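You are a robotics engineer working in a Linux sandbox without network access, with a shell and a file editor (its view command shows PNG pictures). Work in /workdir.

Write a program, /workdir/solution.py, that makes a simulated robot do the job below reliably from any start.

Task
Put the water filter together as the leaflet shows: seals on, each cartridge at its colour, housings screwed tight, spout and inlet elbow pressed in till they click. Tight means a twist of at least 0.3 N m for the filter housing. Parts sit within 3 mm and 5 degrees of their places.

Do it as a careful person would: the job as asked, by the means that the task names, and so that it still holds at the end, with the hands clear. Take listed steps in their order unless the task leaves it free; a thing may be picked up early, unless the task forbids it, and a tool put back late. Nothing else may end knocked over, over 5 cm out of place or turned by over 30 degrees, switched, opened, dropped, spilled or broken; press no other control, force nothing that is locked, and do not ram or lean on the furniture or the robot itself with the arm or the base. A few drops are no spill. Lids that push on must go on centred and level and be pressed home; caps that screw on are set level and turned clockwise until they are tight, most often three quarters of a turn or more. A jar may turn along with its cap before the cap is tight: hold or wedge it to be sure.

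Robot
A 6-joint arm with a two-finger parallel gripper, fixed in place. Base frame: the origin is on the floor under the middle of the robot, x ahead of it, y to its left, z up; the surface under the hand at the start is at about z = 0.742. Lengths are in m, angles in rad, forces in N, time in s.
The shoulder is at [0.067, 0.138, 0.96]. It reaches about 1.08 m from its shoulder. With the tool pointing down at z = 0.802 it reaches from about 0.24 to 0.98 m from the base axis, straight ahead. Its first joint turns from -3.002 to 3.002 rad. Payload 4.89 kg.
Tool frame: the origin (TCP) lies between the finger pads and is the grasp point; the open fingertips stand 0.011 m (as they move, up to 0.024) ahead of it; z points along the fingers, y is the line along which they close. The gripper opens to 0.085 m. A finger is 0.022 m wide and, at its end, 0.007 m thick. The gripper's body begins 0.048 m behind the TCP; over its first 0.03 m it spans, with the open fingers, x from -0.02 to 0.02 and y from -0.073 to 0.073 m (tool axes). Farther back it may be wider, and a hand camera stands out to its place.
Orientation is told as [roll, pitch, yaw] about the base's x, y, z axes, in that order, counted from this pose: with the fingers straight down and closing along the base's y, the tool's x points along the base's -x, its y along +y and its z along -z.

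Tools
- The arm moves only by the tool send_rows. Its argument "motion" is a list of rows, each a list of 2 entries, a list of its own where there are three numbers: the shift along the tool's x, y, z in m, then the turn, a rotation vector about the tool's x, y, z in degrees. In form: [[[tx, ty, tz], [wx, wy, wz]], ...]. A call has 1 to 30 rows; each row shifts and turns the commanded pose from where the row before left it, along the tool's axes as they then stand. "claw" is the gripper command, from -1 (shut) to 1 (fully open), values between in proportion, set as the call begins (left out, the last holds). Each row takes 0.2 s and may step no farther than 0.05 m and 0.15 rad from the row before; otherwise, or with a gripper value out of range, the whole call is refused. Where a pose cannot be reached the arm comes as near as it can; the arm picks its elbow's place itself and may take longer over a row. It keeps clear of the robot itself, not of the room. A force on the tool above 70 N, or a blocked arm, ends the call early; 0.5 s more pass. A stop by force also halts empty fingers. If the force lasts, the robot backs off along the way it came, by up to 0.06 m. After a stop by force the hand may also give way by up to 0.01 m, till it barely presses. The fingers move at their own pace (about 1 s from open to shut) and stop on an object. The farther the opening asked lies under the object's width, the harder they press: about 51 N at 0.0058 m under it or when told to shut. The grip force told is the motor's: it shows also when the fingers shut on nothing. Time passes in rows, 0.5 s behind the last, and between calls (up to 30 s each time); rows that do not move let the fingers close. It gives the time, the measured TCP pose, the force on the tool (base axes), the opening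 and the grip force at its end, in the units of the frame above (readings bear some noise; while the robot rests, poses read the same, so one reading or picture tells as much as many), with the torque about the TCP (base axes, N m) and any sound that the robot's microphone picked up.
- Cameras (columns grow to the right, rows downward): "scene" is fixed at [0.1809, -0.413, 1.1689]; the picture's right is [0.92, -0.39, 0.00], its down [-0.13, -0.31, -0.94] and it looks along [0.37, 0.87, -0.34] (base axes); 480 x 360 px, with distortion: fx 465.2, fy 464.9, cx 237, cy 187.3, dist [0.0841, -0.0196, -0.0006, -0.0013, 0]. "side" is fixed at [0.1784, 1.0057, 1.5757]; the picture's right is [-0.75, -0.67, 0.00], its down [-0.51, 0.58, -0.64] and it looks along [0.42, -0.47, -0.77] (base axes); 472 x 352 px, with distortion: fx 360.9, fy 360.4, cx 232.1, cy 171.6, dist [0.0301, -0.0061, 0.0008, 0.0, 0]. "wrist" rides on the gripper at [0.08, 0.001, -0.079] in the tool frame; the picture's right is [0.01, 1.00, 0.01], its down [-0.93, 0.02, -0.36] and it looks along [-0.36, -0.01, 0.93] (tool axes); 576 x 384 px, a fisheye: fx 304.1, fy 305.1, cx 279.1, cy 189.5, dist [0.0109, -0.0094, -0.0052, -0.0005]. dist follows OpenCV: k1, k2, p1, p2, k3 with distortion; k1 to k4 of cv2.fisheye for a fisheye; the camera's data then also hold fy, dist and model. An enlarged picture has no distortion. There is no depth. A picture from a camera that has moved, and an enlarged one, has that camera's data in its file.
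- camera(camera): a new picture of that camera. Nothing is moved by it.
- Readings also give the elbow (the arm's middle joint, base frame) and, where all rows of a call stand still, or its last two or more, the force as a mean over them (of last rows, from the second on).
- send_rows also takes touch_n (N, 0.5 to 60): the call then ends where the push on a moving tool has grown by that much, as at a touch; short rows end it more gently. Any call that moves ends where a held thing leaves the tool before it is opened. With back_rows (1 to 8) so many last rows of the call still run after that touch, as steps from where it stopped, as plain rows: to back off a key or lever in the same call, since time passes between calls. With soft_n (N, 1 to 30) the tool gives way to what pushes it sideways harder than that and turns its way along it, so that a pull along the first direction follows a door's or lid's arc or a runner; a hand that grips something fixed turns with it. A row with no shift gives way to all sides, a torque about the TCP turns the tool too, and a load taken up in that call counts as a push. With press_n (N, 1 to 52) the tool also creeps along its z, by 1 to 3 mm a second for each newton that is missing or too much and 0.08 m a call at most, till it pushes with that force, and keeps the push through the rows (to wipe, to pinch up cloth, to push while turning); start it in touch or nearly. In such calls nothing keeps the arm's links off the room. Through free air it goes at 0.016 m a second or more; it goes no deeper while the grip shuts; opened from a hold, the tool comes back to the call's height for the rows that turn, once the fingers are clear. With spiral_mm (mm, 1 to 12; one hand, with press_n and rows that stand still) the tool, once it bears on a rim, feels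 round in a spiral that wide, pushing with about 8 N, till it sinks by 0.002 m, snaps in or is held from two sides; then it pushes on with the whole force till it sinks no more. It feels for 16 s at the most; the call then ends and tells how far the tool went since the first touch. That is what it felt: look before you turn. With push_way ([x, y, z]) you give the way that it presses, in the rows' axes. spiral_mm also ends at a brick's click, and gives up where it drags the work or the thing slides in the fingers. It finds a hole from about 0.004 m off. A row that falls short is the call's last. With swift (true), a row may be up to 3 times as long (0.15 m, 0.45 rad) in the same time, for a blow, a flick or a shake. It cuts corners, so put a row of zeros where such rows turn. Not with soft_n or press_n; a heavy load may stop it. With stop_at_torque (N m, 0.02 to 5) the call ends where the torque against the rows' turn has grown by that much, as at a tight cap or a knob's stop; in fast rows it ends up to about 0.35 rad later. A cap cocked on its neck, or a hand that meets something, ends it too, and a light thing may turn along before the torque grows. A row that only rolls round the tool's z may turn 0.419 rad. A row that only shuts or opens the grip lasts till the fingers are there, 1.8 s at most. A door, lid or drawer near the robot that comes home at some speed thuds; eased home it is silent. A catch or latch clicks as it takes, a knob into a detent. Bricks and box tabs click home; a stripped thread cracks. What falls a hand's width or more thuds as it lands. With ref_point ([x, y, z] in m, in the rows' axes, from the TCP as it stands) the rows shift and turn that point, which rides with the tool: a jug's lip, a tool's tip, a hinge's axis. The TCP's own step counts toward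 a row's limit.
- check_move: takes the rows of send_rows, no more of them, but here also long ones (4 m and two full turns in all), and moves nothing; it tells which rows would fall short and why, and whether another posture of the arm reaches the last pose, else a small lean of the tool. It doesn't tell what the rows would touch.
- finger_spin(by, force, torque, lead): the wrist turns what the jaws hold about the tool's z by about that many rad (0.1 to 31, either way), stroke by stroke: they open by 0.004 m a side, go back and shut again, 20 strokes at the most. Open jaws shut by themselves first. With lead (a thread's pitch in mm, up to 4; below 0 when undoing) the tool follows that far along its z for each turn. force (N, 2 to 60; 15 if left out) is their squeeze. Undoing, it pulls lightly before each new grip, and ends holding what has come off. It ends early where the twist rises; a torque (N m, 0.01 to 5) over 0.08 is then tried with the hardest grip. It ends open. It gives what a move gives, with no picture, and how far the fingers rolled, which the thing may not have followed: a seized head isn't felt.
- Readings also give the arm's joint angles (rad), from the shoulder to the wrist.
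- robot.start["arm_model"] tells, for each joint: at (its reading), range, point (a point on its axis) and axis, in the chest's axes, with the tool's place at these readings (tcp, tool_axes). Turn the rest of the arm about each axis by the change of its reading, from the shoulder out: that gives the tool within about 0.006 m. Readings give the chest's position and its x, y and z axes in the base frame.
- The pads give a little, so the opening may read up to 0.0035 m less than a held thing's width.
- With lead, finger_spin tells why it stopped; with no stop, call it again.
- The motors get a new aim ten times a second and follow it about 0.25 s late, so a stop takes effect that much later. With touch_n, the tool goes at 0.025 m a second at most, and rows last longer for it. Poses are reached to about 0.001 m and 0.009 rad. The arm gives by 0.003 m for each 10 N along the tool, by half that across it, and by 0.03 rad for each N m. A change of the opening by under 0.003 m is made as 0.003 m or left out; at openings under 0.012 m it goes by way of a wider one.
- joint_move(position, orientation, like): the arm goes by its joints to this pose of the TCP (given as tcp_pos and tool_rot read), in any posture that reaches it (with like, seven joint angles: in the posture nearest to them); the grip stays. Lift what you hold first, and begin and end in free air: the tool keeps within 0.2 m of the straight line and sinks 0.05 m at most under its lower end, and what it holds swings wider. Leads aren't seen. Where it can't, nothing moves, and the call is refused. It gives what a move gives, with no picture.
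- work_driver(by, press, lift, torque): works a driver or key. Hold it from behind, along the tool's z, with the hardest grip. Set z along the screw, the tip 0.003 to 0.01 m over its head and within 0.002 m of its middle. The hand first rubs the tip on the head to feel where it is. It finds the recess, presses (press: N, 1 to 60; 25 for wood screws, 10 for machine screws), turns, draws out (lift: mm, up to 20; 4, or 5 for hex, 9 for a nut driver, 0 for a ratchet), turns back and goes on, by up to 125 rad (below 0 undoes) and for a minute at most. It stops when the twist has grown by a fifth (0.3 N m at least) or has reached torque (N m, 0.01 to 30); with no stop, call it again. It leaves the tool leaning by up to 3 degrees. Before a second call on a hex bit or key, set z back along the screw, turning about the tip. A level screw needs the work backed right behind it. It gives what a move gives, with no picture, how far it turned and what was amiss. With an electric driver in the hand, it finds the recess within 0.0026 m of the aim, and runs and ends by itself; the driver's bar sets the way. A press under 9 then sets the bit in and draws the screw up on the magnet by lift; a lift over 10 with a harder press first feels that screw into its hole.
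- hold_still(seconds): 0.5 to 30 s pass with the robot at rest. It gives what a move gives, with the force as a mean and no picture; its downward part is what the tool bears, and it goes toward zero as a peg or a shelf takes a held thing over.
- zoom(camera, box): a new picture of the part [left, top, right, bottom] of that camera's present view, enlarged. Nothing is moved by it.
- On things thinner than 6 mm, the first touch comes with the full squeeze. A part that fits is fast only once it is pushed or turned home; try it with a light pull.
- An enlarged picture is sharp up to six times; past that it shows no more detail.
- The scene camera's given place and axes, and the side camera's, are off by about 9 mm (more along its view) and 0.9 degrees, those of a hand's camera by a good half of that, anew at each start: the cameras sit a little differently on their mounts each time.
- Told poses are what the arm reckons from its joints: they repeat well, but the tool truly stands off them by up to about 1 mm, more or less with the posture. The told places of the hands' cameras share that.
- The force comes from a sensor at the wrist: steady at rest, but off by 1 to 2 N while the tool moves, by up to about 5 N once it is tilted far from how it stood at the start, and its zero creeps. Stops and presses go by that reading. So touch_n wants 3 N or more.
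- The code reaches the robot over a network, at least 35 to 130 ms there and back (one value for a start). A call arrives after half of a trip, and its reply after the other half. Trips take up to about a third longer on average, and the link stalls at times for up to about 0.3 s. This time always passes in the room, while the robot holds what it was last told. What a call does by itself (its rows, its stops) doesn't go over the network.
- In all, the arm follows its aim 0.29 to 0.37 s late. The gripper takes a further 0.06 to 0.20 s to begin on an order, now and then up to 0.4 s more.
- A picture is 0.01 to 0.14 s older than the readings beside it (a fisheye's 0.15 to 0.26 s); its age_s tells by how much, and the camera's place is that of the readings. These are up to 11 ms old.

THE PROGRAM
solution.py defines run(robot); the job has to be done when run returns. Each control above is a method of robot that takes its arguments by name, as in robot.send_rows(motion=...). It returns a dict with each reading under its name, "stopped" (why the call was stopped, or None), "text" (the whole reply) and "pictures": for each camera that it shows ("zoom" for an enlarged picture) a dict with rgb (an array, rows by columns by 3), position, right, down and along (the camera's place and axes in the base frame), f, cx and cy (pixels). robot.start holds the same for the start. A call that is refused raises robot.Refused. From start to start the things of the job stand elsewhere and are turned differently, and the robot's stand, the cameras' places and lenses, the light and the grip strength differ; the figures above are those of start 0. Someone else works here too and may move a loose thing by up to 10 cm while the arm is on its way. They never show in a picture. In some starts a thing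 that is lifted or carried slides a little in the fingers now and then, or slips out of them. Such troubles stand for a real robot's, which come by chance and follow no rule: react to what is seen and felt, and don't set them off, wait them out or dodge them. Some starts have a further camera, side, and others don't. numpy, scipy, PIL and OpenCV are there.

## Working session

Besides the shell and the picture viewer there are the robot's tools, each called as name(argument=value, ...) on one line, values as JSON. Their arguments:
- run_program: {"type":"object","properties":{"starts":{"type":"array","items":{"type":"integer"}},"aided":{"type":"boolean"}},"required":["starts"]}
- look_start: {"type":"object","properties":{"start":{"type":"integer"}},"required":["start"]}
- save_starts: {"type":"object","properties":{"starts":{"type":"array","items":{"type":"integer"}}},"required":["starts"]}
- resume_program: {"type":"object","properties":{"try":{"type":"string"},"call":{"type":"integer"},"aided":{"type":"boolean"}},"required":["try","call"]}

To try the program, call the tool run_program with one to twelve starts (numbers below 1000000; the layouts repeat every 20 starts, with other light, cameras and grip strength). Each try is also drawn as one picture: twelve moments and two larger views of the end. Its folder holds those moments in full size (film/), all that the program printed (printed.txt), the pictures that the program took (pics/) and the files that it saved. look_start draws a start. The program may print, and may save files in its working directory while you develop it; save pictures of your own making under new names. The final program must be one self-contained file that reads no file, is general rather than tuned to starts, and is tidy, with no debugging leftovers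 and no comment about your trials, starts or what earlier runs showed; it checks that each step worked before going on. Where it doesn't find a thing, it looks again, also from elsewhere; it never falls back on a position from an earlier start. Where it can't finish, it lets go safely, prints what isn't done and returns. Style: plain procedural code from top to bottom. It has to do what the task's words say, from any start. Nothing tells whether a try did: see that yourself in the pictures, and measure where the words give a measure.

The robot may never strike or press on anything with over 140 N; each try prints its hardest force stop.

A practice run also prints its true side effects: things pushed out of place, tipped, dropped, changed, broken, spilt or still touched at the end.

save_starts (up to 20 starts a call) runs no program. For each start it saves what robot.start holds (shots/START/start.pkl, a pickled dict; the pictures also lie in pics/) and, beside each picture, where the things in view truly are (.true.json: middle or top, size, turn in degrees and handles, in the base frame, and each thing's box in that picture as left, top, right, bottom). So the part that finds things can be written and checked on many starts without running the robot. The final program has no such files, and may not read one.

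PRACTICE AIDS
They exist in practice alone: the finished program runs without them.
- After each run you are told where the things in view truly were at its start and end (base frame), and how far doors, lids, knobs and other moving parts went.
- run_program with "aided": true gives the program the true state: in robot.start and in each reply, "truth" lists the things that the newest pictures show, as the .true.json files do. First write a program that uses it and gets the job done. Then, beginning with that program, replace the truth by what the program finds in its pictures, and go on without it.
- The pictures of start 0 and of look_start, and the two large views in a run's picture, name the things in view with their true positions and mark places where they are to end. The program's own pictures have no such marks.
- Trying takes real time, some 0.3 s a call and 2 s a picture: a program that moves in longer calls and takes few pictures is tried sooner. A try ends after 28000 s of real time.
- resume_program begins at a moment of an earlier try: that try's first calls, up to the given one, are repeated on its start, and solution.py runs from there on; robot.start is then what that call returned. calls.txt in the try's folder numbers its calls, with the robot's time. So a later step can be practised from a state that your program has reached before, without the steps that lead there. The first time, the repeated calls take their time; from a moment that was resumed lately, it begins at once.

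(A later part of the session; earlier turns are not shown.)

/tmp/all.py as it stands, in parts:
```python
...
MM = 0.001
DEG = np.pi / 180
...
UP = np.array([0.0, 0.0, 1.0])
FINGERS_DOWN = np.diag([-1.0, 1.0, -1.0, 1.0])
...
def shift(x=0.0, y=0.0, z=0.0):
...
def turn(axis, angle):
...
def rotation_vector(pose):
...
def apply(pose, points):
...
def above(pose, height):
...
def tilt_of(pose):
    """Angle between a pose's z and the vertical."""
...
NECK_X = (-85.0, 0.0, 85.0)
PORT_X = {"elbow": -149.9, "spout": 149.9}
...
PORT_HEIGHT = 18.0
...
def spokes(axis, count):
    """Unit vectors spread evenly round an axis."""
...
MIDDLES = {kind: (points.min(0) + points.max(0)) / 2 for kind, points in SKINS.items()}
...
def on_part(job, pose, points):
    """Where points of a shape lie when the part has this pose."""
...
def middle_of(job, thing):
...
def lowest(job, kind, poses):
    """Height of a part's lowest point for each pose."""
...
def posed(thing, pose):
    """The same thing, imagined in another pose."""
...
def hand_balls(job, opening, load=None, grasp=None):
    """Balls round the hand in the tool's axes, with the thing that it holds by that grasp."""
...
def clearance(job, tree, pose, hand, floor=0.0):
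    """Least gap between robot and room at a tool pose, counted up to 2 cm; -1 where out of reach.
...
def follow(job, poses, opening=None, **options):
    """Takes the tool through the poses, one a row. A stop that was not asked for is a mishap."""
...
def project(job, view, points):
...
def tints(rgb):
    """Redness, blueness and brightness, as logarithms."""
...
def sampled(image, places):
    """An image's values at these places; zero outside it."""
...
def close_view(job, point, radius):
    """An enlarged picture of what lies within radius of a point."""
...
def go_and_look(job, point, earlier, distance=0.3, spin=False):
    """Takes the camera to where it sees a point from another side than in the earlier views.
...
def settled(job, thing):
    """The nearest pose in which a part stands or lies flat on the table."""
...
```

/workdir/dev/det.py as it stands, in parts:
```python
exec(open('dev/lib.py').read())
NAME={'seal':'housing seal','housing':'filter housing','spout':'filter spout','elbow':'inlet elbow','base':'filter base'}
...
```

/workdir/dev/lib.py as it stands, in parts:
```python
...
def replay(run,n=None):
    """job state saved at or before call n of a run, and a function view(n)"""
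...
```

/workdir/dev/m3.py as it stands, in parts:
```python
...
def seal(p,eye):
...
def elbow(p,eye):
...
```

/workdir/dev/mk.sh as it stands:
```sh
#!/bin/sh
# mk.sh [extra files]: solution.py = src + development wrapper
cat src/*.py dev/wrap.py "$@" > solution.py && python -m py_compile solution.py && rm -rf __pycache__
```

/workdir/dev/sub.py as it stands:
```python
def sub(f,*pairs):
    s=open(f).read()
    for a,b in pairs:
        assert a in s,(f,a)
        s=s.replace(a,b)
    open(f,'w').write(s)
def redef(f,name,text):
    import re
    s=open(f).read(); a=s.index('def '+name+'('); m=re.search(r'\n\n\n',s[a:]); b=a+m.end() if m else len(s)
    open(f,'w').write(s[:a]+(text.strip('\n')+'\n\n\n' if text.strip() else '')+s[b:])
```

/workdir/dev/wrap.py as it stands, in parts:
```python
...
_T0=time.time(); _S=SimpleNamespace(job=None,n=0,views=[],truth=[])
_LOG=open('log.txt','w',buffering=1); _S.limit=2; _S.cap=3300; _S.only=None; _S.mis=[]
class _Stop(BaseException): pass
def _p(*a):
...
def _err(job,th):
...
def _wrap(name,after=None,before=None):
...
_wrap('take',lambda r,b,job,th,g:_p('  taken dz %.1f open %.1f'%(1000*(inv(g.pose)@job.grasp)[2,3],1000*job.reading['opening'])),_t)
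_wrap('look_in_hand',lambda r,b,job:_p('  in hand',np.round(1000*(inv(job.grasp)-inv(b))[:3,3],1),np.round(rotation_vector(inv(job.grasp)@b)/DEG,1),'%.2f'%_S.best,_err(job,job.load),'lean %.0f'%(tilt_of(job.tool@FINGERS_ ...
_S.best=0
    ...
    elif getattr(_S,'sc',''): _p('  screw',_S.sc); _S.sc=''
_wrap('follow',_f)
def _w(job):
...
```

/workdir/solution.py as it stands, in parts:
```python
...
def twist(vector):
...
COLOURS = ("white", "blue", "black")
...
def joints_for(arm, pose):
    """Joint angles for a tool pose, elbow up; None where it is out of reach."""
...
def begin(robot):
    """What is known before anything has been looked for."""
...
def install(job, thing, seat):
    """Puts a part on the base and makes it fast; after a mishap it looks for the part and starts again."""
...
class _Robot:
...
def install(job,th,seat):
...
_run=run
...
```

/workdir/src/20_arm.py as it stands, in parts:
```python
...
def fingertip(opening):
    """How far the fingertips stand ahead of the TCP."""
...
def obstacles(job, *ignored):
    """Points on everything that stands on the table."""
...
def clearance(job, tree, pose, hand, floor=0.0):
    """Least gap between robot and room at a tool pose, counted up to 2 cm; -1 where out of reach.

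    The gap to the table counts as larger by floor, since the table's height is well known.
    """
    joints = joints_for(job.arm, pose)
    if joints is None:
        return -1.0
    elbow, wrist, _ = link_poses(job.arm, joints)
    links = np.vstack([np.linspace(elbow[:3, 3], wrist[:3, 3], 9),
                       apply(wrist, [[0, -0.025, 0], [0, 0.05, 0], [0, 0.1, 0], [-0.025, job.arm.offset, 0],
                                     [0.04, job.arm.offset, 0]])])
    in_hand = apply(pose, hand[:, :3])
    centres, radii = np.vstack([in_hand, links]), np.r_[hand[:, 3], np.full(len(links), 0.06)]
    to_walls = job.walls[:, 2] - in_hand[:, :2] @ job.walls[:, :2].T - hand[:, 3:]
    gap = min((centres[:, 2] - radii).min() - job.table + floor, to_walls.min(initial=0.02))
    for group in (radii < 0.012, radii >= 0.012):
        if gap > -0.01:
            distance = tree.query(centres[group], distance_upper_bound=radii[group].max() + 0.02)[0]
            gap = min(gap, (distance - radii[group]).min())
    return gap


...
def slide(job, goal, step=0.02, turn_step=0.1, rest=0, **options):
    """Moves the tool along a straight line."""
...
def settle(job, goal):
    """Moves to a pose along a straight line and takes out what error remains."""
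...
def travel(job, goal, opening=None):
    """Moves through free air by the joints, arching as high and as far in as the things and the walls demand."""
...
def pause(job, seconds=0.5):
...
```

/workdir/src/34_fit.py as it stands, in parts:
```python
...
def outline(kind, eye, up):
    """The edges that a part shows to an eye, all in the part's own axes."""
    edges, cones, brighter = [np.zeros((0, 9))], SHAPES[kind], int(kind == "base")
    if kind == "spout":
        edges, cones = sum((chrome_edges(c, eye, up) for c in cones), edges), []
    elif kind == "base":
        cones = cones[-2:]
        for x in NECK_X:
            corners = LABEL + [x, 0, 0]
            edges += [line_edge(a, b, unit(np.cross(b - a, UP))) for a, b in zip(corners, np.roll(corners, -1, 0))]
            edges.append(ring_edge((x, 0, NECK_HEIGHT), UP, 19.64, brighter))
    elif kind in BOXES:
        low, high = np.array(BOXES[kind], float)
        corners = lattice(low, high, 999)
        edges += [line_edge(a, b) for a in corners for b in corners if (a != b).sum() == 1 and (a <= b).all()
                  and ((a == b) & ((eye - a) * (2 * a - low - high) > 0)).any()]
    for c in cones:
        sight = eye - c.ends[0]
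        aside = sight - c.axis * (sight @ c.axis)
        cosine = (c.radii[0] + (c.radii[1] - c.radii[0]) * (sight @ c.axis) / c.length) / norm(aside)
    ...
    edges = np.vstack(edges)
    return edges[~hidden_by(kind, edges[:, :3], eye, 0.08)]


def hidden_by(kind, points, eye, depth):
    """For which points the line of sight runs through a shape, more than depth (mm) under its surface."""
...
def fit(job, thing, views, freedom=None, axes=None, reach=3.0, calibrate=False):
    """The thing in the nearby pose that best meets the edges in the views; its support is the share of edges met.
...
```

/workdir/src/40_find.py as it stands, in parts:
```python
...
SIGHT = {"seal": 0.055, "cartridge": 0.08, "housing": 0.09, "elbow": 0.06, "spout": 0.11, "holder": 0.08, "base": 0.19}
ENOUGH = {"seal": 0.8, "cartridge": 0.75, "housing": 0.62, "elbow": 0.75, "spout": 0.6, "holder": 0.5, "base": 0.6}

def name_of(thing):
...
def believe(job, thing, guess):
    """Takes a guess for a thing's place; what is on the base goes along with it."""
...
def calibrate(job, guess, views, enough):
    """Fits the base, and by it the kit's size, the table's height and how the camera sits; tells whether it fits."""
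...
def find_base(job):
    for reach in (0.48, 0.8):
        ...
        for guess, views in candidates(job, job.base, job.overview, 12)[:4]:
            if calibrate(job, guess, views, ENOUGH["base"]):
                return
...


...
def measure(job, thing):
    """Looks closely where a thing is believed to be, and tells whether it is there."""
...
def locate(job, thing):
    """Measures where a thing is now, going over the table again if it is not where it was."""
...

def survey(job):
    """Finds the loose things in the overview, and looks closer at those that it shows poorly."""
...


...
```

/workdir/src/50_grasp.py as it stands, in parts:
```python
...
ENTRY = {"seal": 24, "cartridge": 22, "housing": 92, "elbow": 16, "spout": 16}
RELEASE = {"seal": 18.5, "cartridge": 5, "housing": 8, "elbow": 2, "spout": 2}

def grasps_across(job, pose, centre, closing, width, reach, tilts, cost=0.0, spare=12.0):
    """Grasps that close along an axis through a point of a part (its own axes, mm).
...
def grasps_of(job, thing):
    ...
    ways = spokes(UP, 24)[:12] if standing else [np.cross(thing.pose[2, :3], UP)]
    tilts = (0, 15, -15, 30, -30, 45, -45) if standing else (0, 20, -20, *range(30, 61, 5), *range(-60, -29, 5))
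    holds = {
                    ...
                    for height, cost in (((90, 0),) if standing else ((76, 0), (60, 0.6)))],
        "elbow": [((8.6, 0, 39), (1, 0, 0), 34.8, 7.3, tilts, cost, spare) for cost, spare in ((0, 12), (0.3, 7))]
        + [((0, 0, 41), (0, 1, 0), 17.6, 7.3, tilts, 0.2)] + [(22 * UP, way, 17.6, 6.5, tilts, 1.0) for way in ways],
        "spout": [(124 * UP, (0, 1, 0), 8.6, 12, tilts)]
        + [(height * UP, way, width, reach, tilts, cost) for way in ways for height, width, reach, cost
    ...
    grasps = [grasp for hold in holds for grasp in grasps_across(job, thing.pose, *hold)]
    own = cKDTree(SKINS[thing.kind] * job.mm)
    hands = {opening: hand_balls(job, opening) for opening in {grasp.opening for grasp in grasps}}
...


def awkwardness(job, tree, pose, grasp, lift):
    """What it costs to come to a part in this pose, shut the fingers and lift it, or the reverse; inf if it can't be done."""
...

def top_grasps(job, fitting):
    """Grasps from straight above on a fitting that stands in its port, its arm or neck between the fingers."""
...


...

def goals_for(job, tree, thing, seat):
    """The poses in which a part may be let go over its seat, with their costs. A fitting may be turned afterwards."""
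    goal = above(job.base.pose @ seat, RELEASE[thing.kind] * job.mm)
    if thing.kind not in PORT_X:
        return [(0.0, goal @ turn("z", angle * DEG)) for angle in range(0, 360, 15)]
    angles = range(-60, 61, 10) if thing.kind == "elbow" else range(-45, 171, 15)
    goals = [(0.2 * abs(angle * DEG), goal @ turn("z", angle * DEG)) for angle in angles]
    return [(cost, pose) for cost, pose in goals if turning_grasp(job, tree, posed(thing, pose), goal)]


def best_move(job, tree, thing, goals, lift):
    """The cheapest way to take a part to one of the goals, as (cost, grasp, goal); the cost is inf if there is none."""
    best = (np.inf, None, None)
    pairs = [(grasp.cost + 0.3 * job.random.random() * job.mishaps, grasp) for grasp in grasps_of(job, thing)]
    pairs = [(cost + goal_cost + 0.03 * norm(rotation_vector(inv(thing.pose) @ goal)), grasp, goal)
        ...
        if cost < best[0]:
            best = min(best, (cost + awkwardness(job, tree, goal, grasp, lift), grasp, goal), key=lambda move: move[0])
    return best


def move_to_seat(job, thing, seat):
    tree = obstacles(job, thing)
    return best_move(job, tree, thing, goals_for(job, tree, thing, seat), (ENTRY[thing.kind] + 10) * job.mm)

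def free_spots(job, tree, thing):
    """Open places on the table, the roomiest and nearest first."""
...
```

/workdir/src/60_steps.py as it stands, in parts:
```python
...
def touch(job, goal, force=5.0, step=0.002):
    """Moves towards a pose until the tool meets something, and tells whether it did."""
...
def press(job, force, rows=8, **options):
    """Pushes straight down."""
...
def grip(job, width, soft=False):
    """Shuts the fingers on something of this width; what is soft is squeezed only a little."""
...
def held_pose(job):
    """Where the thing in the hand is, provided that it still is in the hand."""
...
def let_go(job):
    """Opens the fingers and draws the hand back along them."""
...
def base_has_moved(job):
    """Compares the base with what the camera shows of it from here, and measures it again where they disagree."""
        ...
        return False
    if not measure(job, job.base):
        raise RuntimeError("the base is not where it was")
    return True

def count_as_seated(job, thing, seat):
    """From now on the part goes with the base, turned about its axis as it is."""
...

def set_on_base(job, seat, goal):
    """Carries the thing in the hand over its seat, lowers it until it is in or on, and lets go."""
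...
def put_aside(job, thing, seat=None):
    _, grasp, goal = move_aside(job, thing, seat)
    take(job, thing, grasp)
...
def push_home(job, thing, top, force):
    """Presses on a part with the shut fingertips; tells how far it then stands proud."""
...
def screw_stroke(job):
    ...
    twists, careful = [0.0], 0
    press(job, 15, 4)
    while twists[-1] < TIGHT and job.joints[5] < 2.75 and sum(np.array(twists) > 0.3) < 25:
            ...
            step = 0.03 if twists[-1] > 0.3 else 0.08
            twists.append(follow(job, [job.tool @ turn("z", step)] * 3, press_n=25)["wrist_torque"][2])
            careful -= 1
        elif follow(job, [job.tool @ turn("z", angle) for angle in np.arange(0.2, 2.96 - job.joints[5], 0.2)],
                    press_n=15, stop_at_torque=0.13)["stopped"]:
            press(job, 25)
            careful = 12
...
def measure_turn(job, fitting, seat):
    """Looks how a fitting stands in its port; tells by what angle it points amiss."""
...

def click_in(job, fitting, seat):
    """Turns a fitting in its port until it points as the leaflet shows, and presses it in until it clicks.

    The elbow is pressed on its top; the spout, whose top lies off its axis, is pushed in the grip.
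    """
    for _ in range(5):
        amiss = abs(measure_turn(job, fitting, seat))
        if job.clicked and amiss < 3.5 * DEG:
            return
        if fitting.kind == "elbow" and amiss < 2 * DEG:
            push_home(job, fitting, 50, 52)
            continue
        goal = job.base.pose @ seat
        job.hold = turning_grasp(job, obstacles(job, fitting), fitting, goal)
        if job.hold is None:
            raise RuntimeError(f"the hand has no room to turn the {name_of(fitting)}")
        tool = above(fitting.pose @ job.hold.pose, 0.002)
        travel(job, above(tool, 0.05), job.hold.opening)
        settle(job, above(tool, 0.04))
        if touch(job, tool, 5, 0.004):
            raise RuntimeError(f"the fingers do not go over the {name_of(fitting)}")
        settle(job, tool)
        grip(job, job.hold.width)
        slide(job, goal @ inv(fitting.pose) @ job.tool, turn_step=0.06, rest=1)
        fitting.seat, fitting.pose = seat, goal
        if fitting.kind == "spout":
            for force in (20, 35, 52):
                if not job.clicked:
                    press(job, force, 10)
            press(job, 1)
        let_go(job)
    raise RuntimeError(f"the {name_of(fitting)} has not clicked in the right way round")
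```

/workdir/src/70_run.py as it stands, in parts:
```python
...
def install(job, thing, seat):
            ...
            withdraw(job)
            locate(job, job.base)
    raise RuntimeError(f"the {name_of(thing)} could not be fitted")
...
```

View /workdir/pics/m.png

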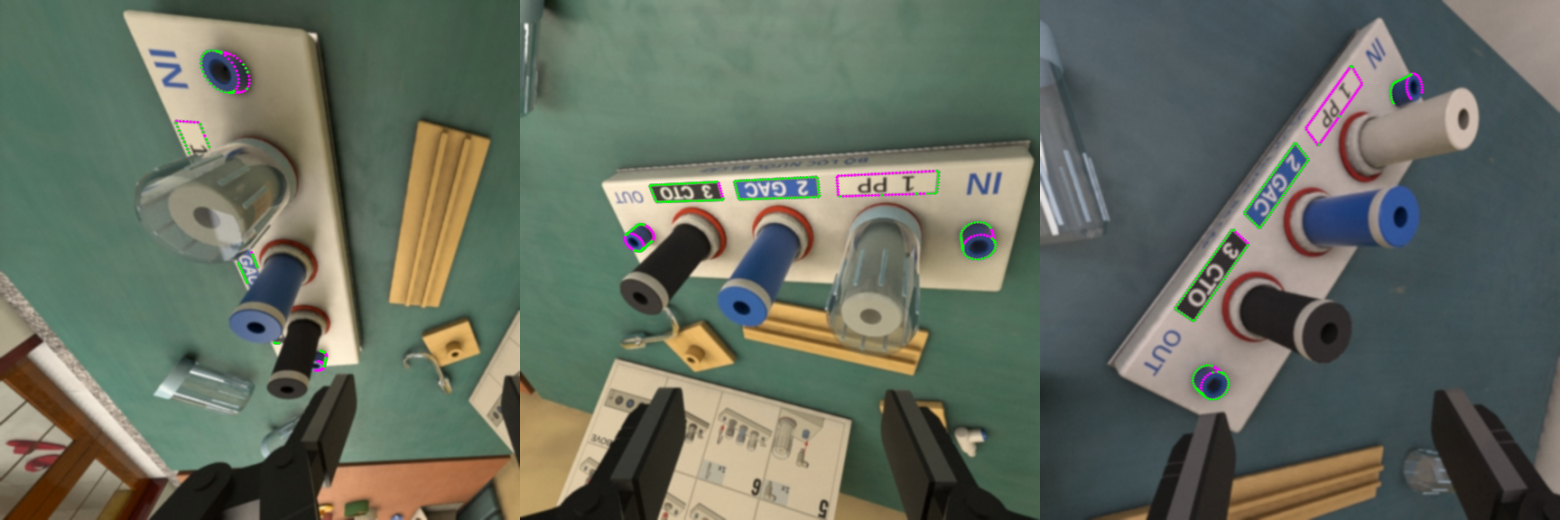

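```bash
cd /workdir && cat > /tmp/e6.py <<'EOF'
exec(open('dev/sub.py').read())
sub('src/20_arm.py',('np.full(len(links), 0.06)','np.full(len(links), 0.05)'),('np.linspace(elbow[:3, 3], wrist[:3, 3], 9)','np.linspace(elbow[:3, 3], wrist[:3, 3], 13)'))
sub('src/34_fit.py',('''    return edges[~hidden_by(kind, edges[:, :3], eye, 0.08)]''',
'''    blue_on_blue = (edges[:, 2] == PORT_HEIGHT) & (((eye - edges[:, :3]) * edges[:, 6:]).sum(1) > 0)
    return edges[~blue_on_blue & ~hidden_by(kind, edges[:, :3], eye, 0.08)]'''))
f='src/40_find.py'
sub(f,('"holder": 0.5, "base": 0.6}','"holder": 0.5, "base": 0.55}'),('calibrate(job, guess, views, ENOUGH["base"])','calibrate(job, guess, views, 0.62)'),
('''def survey(job):''','''def locate_base(job):
    """Measures the base again by its two ends, and looks for it if it is not about where it was."""
    if job.base.pose is not None:
        views = []
        for point in on_part(job, job.base.pose, [(-90, -35, 0), (90, -35, 0)]):
            go_and_look(job, point, views)
            views.append(close_view(job, point, 0.095))
        seen = fit(job, job.base, views, reach=8)
        if seen.support > ENOUGH["base"]:
            believe(job, job.base, seen)
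            return
    if job.load is None:
        locate(job, job.base)
    elif not measure(job, job.base):
        raise RuntimeError("the base is not where it was")


def survey(job):'''))
f='src/60_steps.py'
redef(f,'look_in_hand','''
def ring_middle(job, view, seal):
    """Where a seal's middle lies, in its own axes (mm), while the grip bends it out of round."""
    ways, radii = spokes(UP, 48), np.arange(14, 38, 0.5)
    places = project(job, view, on_part(job, seal.pose, radii[:, None, None] * ways + UP))
    red = ndimage.gaussian_filter1d(sampled(tints(view.rgb)[..., 0] > 0.55, places), 5, axis=0, mode="constant")
    x, y, _ = ways.T
    terms, bulge, shape = np.c_[x, y, x * x - y * y, 2 * x * y], radii[red.argmax(0)] - 25.5, np.zeros(4)
    for tolerance in (8, 4, 2, 1):
        weighted = terms.T * (red.max(0) > 0.4) / (1 + ((bulge - terms @ shape) / tolerance) ** 2)
        shape = np.linalg.solve(weighted @ terms + np.eye(4), weighted @ bulge)
    return shape[:2]


def look_in_hand(job):
    """Measures how the thing sits in the fingers."""
    pause(job)
    thing, pose = job.load, held_pose(job)
    view = close_view(job, on_part(job, pose, MIDDLES[thing.kind] * UP / 2), 0.8 * SIGHT[thing.kind])
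    if thing.kind == "seal":
        job.grasp = shift(*(-job.mm * ring_middle(job, view, thing))) @ job.grasp
        return
    pads = job.tool @ shift(z=fingertip(job.hold.width) - 0.01)
    slips = [above(pads @ turn("y", angle * DEG) @ inv(pads) @ pose, -drop * MM) for drop in (0, 6) for angle in (0, 8, -8)]
    guesses = [fit(job, posed(thing, slip), [view], (3, 0.7, 3, 0.03, 0.08, 0.03), pads) for slip in slips]
    best = max(guesses, key=lambda guess: guess.support - norm(guess.pose - pose, axis=0) @ [0, 0, 1.5, 10])
    if best.support > ENOUGH[thing.kind] - 0.15:
        job.grasp = inv(best.pose) @ job.tool
''')
sub(f,('''    if not measure(job, job.base):
        raise RuntimeError("the base is not where it was")
''','''    locate_base(job)
'''),('locate(job, job.base)','locate_base(job)'))
sub('src/70_run.py',('locate(job, job.base)','locate_base(job)'))
redef(f,'set_on_base','''
def feel_for_seat(job, goal):
    """Lowers the thing in the hand gently; where it comes down on a rim, it tries again a little to the side."""
    kind = job.load.kind
    rim = {"cartridge": 13, "housing": 6}.get(kind, 7) * job.mm
    for offset in np.vstack([0 * UP, 0.003 * spokes(UP, 6), 0.006 * spokes(UP, 10)]):
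        tool = shift(*offset) @ goal @ job.grasp
        slide(job, above(job.tool, max(tool[2, 3] + rim + 0.008 - job.tool[2, 3], 0)))
        settle(job, above(tool, rim + 0.008))
        if not touch(job, above(tool, 0 if kind in PORT_X else -0.012), 3.5, 0.0012) and kind not in PORT_X:
            break
        if held_pose(job)[2, 3] - goal[2, 3] < rim:
            return
    raise RuntimeError(f"the {name_of(job.load)} does not find its seat")


def set_on_base(job, seat, goal):
    """Carries the thing in the hand over its seat, lowers it until it is in or on, and lets go."""
    thing, on_base = job.load, inv(job.base.pose) @ goal
    entry = (ENTRY[thing.kind] - RELEASE[thing.kind]) * job.mm
    travel(job, above(goal, entry + 0.02) @ job.grasp)
    pause(job)
    if base_has_moved(job):
        goal = job.base.pose @ on_base
        travel(job, above(goal, entry + 0.02) @ job.grasp)
    look_in_hand(job)
    settle(job, above(goal, entry + 0.005) @ job.grasp)
    if thing.kind == "seal":
        touch(job, goal @ job.grasp, 3.5)
    elif thing.kind == "housing" and touch(job, above(goal, 0.014) @ job.grasp, 5, 0.005):
        raise RuntimeError("the housing does not go over its cartridge")
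    else:
        feel_for_seat(job, goal)
    held_pose(job)
    count_as_seated(job, thing, seat)
    let_go(job)
''')
sub(f,('press(job, 15, 4)','press(job, 10, 4)'),('press_n=25','press_n=11'),('press_n=15','press_n=10'),('press(job, 25)','press(job, 11)'))
f='src/50_grasp.py'
sub(f,('"elbow": 2, "spout": 2}','"elbow": 3.5, "spout": 3.5}'),
('''(0, 20, -20, *range(30, 61, 5), *range(-60, -29, 5))''','''(0, 10, -10, *range(20, 61, 5), *range(-60, -19, 5))'''),
('''        "elbow": [((8.6, 0, 39), (1, 0, 0), 34.8, 7.3, tilts, cost, spare) for cost, spare in ((0, 12), (0.3, 7))]
        + [((0, 0, 41), (0, 1, 0), 17.6, 7.3, tilts, 0.2)] + [(22 * UP, way, 17.6, 6.5, tilts, 1.0) for way in ways],
''','''        "elbow": [((8.6, 0, 39), (1, 0, 0), 34.8, 7.3, tilts), (41 * UP, (0, 1, 0), 17.6, 7.3, tilts, 0.2),
                  (25 * UP, UP, 50, 6.5, tilts, 1.2)] + [(22 * UP, way, 17.6, 6.5, tilts, 1.0) for way in ways],
'''),
('''    own = cKDTree''','''    if thing.kind != "seal":
        grasps += [SimpleNamespace(pose=grasp.pose, width=grasp.width, cost=grasp.cost + 0.5, opening=grasp.width + 0.007)
                   for grasp in grasps]
    own = cKDTree'''))
redef(f,'move_aside','''
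def laid_at(job, kind, pose, spot):
    """A part's pose, shifted so that it rests on a spot of the table."""
    return shift(*(spot - on_part(job, pose, MIDDLES[kind])[:2]), job.table - lowest(job, kind, pose)) @ pose


def move_aside(job, thing, seat=None):
    """A move that lays a part on an open place, turned so that it can go from there to the seat, if one is given."""
    tree = obstacles(job, thing)
    rests = [turn("x", np.pi / 2), turn("x", -np.pi / 2)] * (thing.kind != "seal")
    if thing.kind not in PORT_X or abs(thing.pose[2, 2]) < 0.7:
        rests.append(settled(job, thing))
    for spot in free_spots(job, tree, thing)[:30:10]:
        goals = []
        for rest in rests:
            roll = -np.arctan(rest[2, 0] / rest[2, 1]) if thing.kind in PORT_X else 0      # it falls on its side
            for pose in (turn("z", angle * DEG) @ rest for angle in range(0, 360, 30)):
                fallen = posed(thing, laid_at(job, thing.kind, pose @ turn("z", roll), spot))
                onward = 0 if seat is None else min(move_to_seat(job, fallen, seat)[0], 9)
                goals.append((onward + abs(roll), laid_at(job, thing.kind, pose, spot)))
        least = min(cost for cost, _ in goals)
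        move = best_move(job, tree, thing, [(cost - least, pose) for cost, pose in goals], 0.04)
        if move[0] < np.inf:
            return move
    raise RuntimeError(f"the hand cannot get at the {name_of(thing)}")
''')
s=open('dev/wrap.py').read()
a=s.index('def _f('); b=s.index("_wrap('follow',_f)")
s=s[:a]+'''_S.sc=None
def _f(r,b,job,poses,*a,**k):
    if _S.sc is not None: _S.sc+=' [%.1f]'%job.joints[5]*('stop_at_torque' in k)+' %.0f'%(100*r['wrist_torque'][2])
_wrap('screw_stroke',lambda r,b,job:(_p('  screw dz %.1f'%(1000*(job.tool[2,3]-b)),_S.sc),setattr(_S,'sc',None)),lambda job:(setattr(_S,'sc',''),job.tool[2,3])[1])
_wrap('locate_base',lambda r,b,job:_p('  base %.2f'%job.base.support,'moved %.1f %.1fdeg'%(1000*norm((job.base.pose-b)[:3,3]),rotation_vector(inv(b)@job.base.pose)[2]/DEG),_err(job,job.base)),lambda job:np.eye(4) if job.base.pose is None else job.base.pose)
'''+s[b:]
s=s.replace('_S.limit=2; _S.cap=3300','_S.limit=3; _S.cap=6000')
open('dev/wrap.py','w').write(s)
EOF
python /tmp/e6.py; cat >> dev/lib.py <<'EOF'
def seat_of(job,kind,i=0):
    x,h,a={'seal':(NECK_X[i],.5,0),'cartridge':(NECK_X[i],0,0),'housing':(NECK_X[i],5,0),'elbow':(PORT_X['elbow'],2,180),'spout':(PORT_X['spout'],2,-90)}[kind]
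    return shift(x*job.mm,0,h*job.mm)@turn('z',a*DEG)
def tell(th,m):
    return 'inf' if m[1] is None else '%.1f(w%.0f h%.0f lean %.0f>%.0f)'%(m[0],m[1].width*1e3,1e3*apply(m[1].pose,[0,0,.015])[2],*(tilt_of(p@m[1].pose@FINGERS_DOWN)/DEG for p in (th.pose,m[2])))
def plan(job,th,seat):
    t=time.time(); m=move_to_seat(job,th,seat); s=tell(th,m)
    if m[0]>6:
        try:
            a=move_aside(job,th,seat); s+=' aside '+tell(th,a); p=a[2]
            if th.kind in PORT_X: p=laid_at(job,th.kind,p@turn('z',-np.arctan(p[2,0]/p[2,1])),middle_of(job,posed(th,p))[:2])
            s+=' then '+tell(posed(th,p),move_to_seat(job,posed(th,p),seat))
        except RuntimeError: s+=' STUCK'
    return s+' %.0fs'%(time.time()-t)
EOF
cat > /tmp/t4.py <<'EOF'
exec(open('dev/lib.py').read())
for run,n in (('023_start120',518),('023_start125',539)):
  job,view=replay(run,n)
  for k in PORT_X:
    th=[t for t in job.things if t.kind==k][0]; print(run,k,plan(job,th,seat_of(job,k)))
EOF
python /tmp/t4.py
```

```text
023_start120 elbow inf aside 9.5(w35 h41 lean 30>29) then inf 33s
023_start120 spout 4.7(w9 h79 lean 50>48) 1s
023_start125 elbow 11.5(w18 h23 lean 0>90) aside 2.7(w51 h26 lean 0>0) then 2.6(w36 h38 lean 45>45) 12s
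023_start125 spout 7.7(w23 h45 lean 0>97) aside 0.6(w23 h45 lean 0>15) then 2.7(w23 h44 lean 50>40) 25s
```

```bash
cd /workdir && cat > /tmp/e7.py <<'EOF'
exec(open('dev/sub.py').read())
f='src/50_grasp.py'
redef(f,'top_grasps','')
redef(f,'turning_grasp','''
def turning_plan(job, tree, fitting, seat):
    """How to turn a fitting in its port until it points the right way; the housings may make that take several grasps.

    For each angle (degrees) by which it may point amiss: the cost, the first grasp, and the angle that this one leaves.
    """
    leans = (0, 15, -15, 25, -25)
    holds, limits = {
        "elbow": ([((5, 0, 42), (0, 1, 0), 17.6, 6, leans, 0, 10), ((8.6, 0, 40), (1, 0, 0), 34.8, 6, leans, 0.2, 9)], (180, -180)),
        "spout": ([(124 * UP, (0, 1, 0), 8.6, 11, (0,), 0, 16)], (180, -40)),
    }[fitting.kind]
    goal = job.base.pose @ seat
    grasps = [grasp for hold in holds for grasp in grasps_across(job, goal, *hold)]
    hands = [hand_balls(job, grasp.opening) for grasp in grasps]
    plan = {}
    for limit in limits:
        ends = {}
        for angle in np.sign(limit) * np.arange(0, abs(limit) + 1, 10):
            ends = {i: ends.get(i, angle) for i, grasp in enumerate(grasps)
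                    if clearance(job, tree, goal @ turn("z", angle * DEG) @ grasp.pose, hands[i]) > 0.002}
            options = [((end and plan[end][0] + 0.5) + grasps[i].cost + 0.3 * tilt_of(grasps[i].pose @ FINGERS_DOWN), grasps[i], end)
                       for i, end in ends.items() if end == 0 or end in plan]
            if options:
                plan[angle] = min(options, key=lambda option: option[0])
    return plan
''')
redef(f,'goals_for','''
def goals_for(job, tree, thing, seat):
    """The poses in which a part may be let go over its seat, with their costs. A fitting may be turned afterwards."""
    goal = above(job.base.pose @ seat, RELEASE[thing.kind] * job.mm)
    if thing.kind not in PORT_X:
        return [(0.0, goal @ turn("z", angle * DEG)) for angle in range(0, 360, 15)]
    plan = turning_plan(job, tree, thing, seat)
    return [(plan[angle][0] + 0.2 * abs(angle * DEG), goal @ turn("z", angle * DEG)) for angle in plan]
''')
sub(f,('''def best_move(job, tree, thing, goals, lift):''','''def best_move(job, tree, thing, goals):'''),
('''awkwardness(job, tree, goal, grasp, lift), grasp''','''awkwardness(job, tree, goal, grasp, lift), grasp'''),
('''    best = (np.inf, None, None)
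''','''    best, lift = (np.inf, None, None), (ENTRY[thing.kind] + 20) * job.mm
'''),
('''goals_for(job, tree, thing, seat), (ENTRY[thing.kind] + 10) * job.mm)''','''goals_for(job, tree, thing, seat))'''),
('''    for spot in free_spots(job, tree, thing)[:30:10]:''','''    seats = [] if seat is None else goals_for(job, tree, thing, seat)
    for spot in free_spots(job, tree, thing)[:30:10]:'''),
('''                onward = 0 if seat is None else min(move_to_seat(job, fallen, seat)[0], 9)
''','''                onward = min(best_move(job, tree, fallen, seats)[0], 9)
'''),
('''for cost, pose in goals], 0.04)''','''for cost, pose in goals])'''))
f='src/60_steps.py'
redef(f,'click_in','''
def click_in(job, fitting, seat):
    """Turns a fitting in its port until it points as the leaflet shows, and presses it in until it clicks.

    The elbow is pressed on its top; the spout, whose top lies off its axis, is pushed in the grip.
    """
    for _ in range(8):
        amiss = measure_turn(job, fitting, seat) / DEG
        if job.clicked and abs(amiss) < 4:
            return
        if fitting.kind == "elbow" and abs(amiss) < 2:
            push_home(job, fitting, 50, 52)
            continue
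        plan = turning_plan(job, obstacles(job, fitting), fitting, seat)
        if not plan:
            raise RuntimeError(f"the hand has no room to turn the {name_of(fitting)}")
        _, job.hold, rest = plan[min(plan, key=lambda angle: abs(angle - amiss))]
        tool = above(fitting.pose @ job.hold.pose, 0.001)
        travel(job, tool @ shift(z=-0.05), job.hold.opening)
        settle(job, tool @ shift(z=-0.04))
        if touch(job, tool, 5, 0.004):
            raise RuntimeError(f"the fingers do not go over the {name_of(fitting)}")
        settle(job, tool)
        grip(job, job.hold.width)
        goal = fitting.pose @ turn("z", (rest - amiss) * DEG)
        follow(job, [fitting.pose @ turn("z", angle * DEG) @ inv(fitting.pose) @ job.tool
                     for angle in np.linspace(0, rest - amiss, int(abs(rest - amiss) / 3.5) + 2)])
        fitting.pose = goal
        count_as_seated(job, fitting, seat)
        if fitting.kind == "spout" and abs(amiss) < 2.5:
            for force in (20, 35, 52):
                if not job.clicked:
                    press(job, force, 10)
            press(job, 1)
        let_go(job)
    raise RuntimeError(f"the {name_of(fitting)} has not clicked in the right way round")
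''')
EOF
python /tmp/e7.py; python /tmp/t4.py
```

```text
023_start120 elbow inf aside 5.6(w35 h41 lean 30>29) then 5.1(w35 h37 lean 45>45) 44s
023_start120 spout 4.7(w9 h79 lean 50>48) 2s
023_start125 elbow 11.5(w18 h23 lean 0>90) aside 2.7(w51 h26 lean 0>0) then 2.6(w36 h38 lean 45>45) 22s
023_start125 spout 7.7(w23 h45 lean 0>97) aside 0.6(w23 h45 lean 0>15) then 2.7(w23 h44 lean 50>40) 30s
```

```bash
cd /workdir && cat > dev/smoke.py <<'EOF'
"""Runs the handling code of solution.py against a kinematic dummy, to catch typos."""
import os,glob,pickle,sys,builtins,dis,types
src=open('solution.py').read(); run=glob.glob('/workdir/runs/023_start122')[0]; os.makedirs('/tmp/smoke',exist_ok=True); os.chdir('/tmp/smoke'); R_=run
code=compile(src,'solution.py','exec'); exec(code)
def names(c):
    for i in dis.get_instructions(c):
        if i.opname in('LOAD_GLOBAL','LOAD_NAME') and i.argval not in globals() and not hasattr(builtins,i.argval): print('UNDEFINED',i.argval,c.co_name)
    for k in c.co_consts:
        if isinstance(k,types.CodeType): names(k)
names(code)
if len(sys.argv)>1: sys.exit()
V=pickle.load(open(R_+'/views.pkl','rb')); P={k:{**v[1],'rgb':cv2.imdecode(v[1]['rgb'],1)} for k,v in (('wrist',V[0]),('zoom',V[-1]))}
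st=pickle.load(open('/workdir/shots/0/start.pkl','rb'))
class Fake:
    class Refused(Exception): pass
    start={**st,'text':''}; op=.085
    def rd(s,stopped=None,text='',tq=0):
        e=Rotation.from_matrix((s.T@FINGERS_DOWN)[:3,:3]).as_euler('xyz'); j=joints_for(job.arm,s.T); j=job.joints if j is None else j; C=s.T@job.camera
        return {'stopped':stopped,'text':text,'clock':0,'tcp_pos':s.T[:3,3],'tool_rot':e,'joint angles':np.insert(j,2,0),'opening':s.op,'ft_force':[0,0,0],'wrist_torque':[0,0,tq],'pictures':{k:{**p,'right':C[:3,0],'down':C[:3,1],'along':C[:3,2],'position':C[:3,3]} for k,p in P.items()}}
    def send_rows(s,motion,claw=None,**k):
        assert 0<len(motion)<=30
        for t,w in motion:
            assert norm(t)<=.05 and (norm(w)*DEG<=.15 or norm(w[:2])<.5 and norm(w)*DEG<=.419),(t,w)
            s.T=s.T@shift(*t)@twist(np.array(w)*DEG)
        if claw is not None: s.op=max((claw+1)/2*.085,job.hold.width if job.hold else 0)
        by=[f.name for f in traceback.extract_stack()]
        stop='touch_n' in k and ('push_home' in by or 'feel_for_seat' in by) or 'stop_at_torque' in k and np.random.rand()<.4
        if stop and 'stop_at_torque' in k: s.T=s.T@turn('z',-2)
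        return s.rd('as was asked' if stop else None,'heard: snap'*(k.get('press_n',0)>30),np.random.rand()*.7)
    def hold_still(s,**k): return s.rd()
    camera=zoom=hold_still
fake=Fake(); job=begin(_Robot(fake)); vars(job).update(pickle.load(open(sorted(glob.glob(R_+'/state_*install.pkl'))[0],'rb'))); fake.T=job.tool
def fit(job,thing,*a,**k):
    r=copy(thing); r.support=.95; r.shown=100
    if thing.seat is not None and thing.kind=='seal': r.pose=job.base.pose@thing.seat
    _S.last=r; return r
study_base=lambda job:COLOURS; survey=lambda job:None; begin=lambda robot:job
_run(job.robot); print(_S.n,'calls'); os.system('grep MISHAP log.txt')
EOF
dev/mk.sh && time python dev/smoke.py
```

```text
The water filter is assembled.
512 calls
real	0m24.844s
user	0m24.609s
sys	0m0.345s
```

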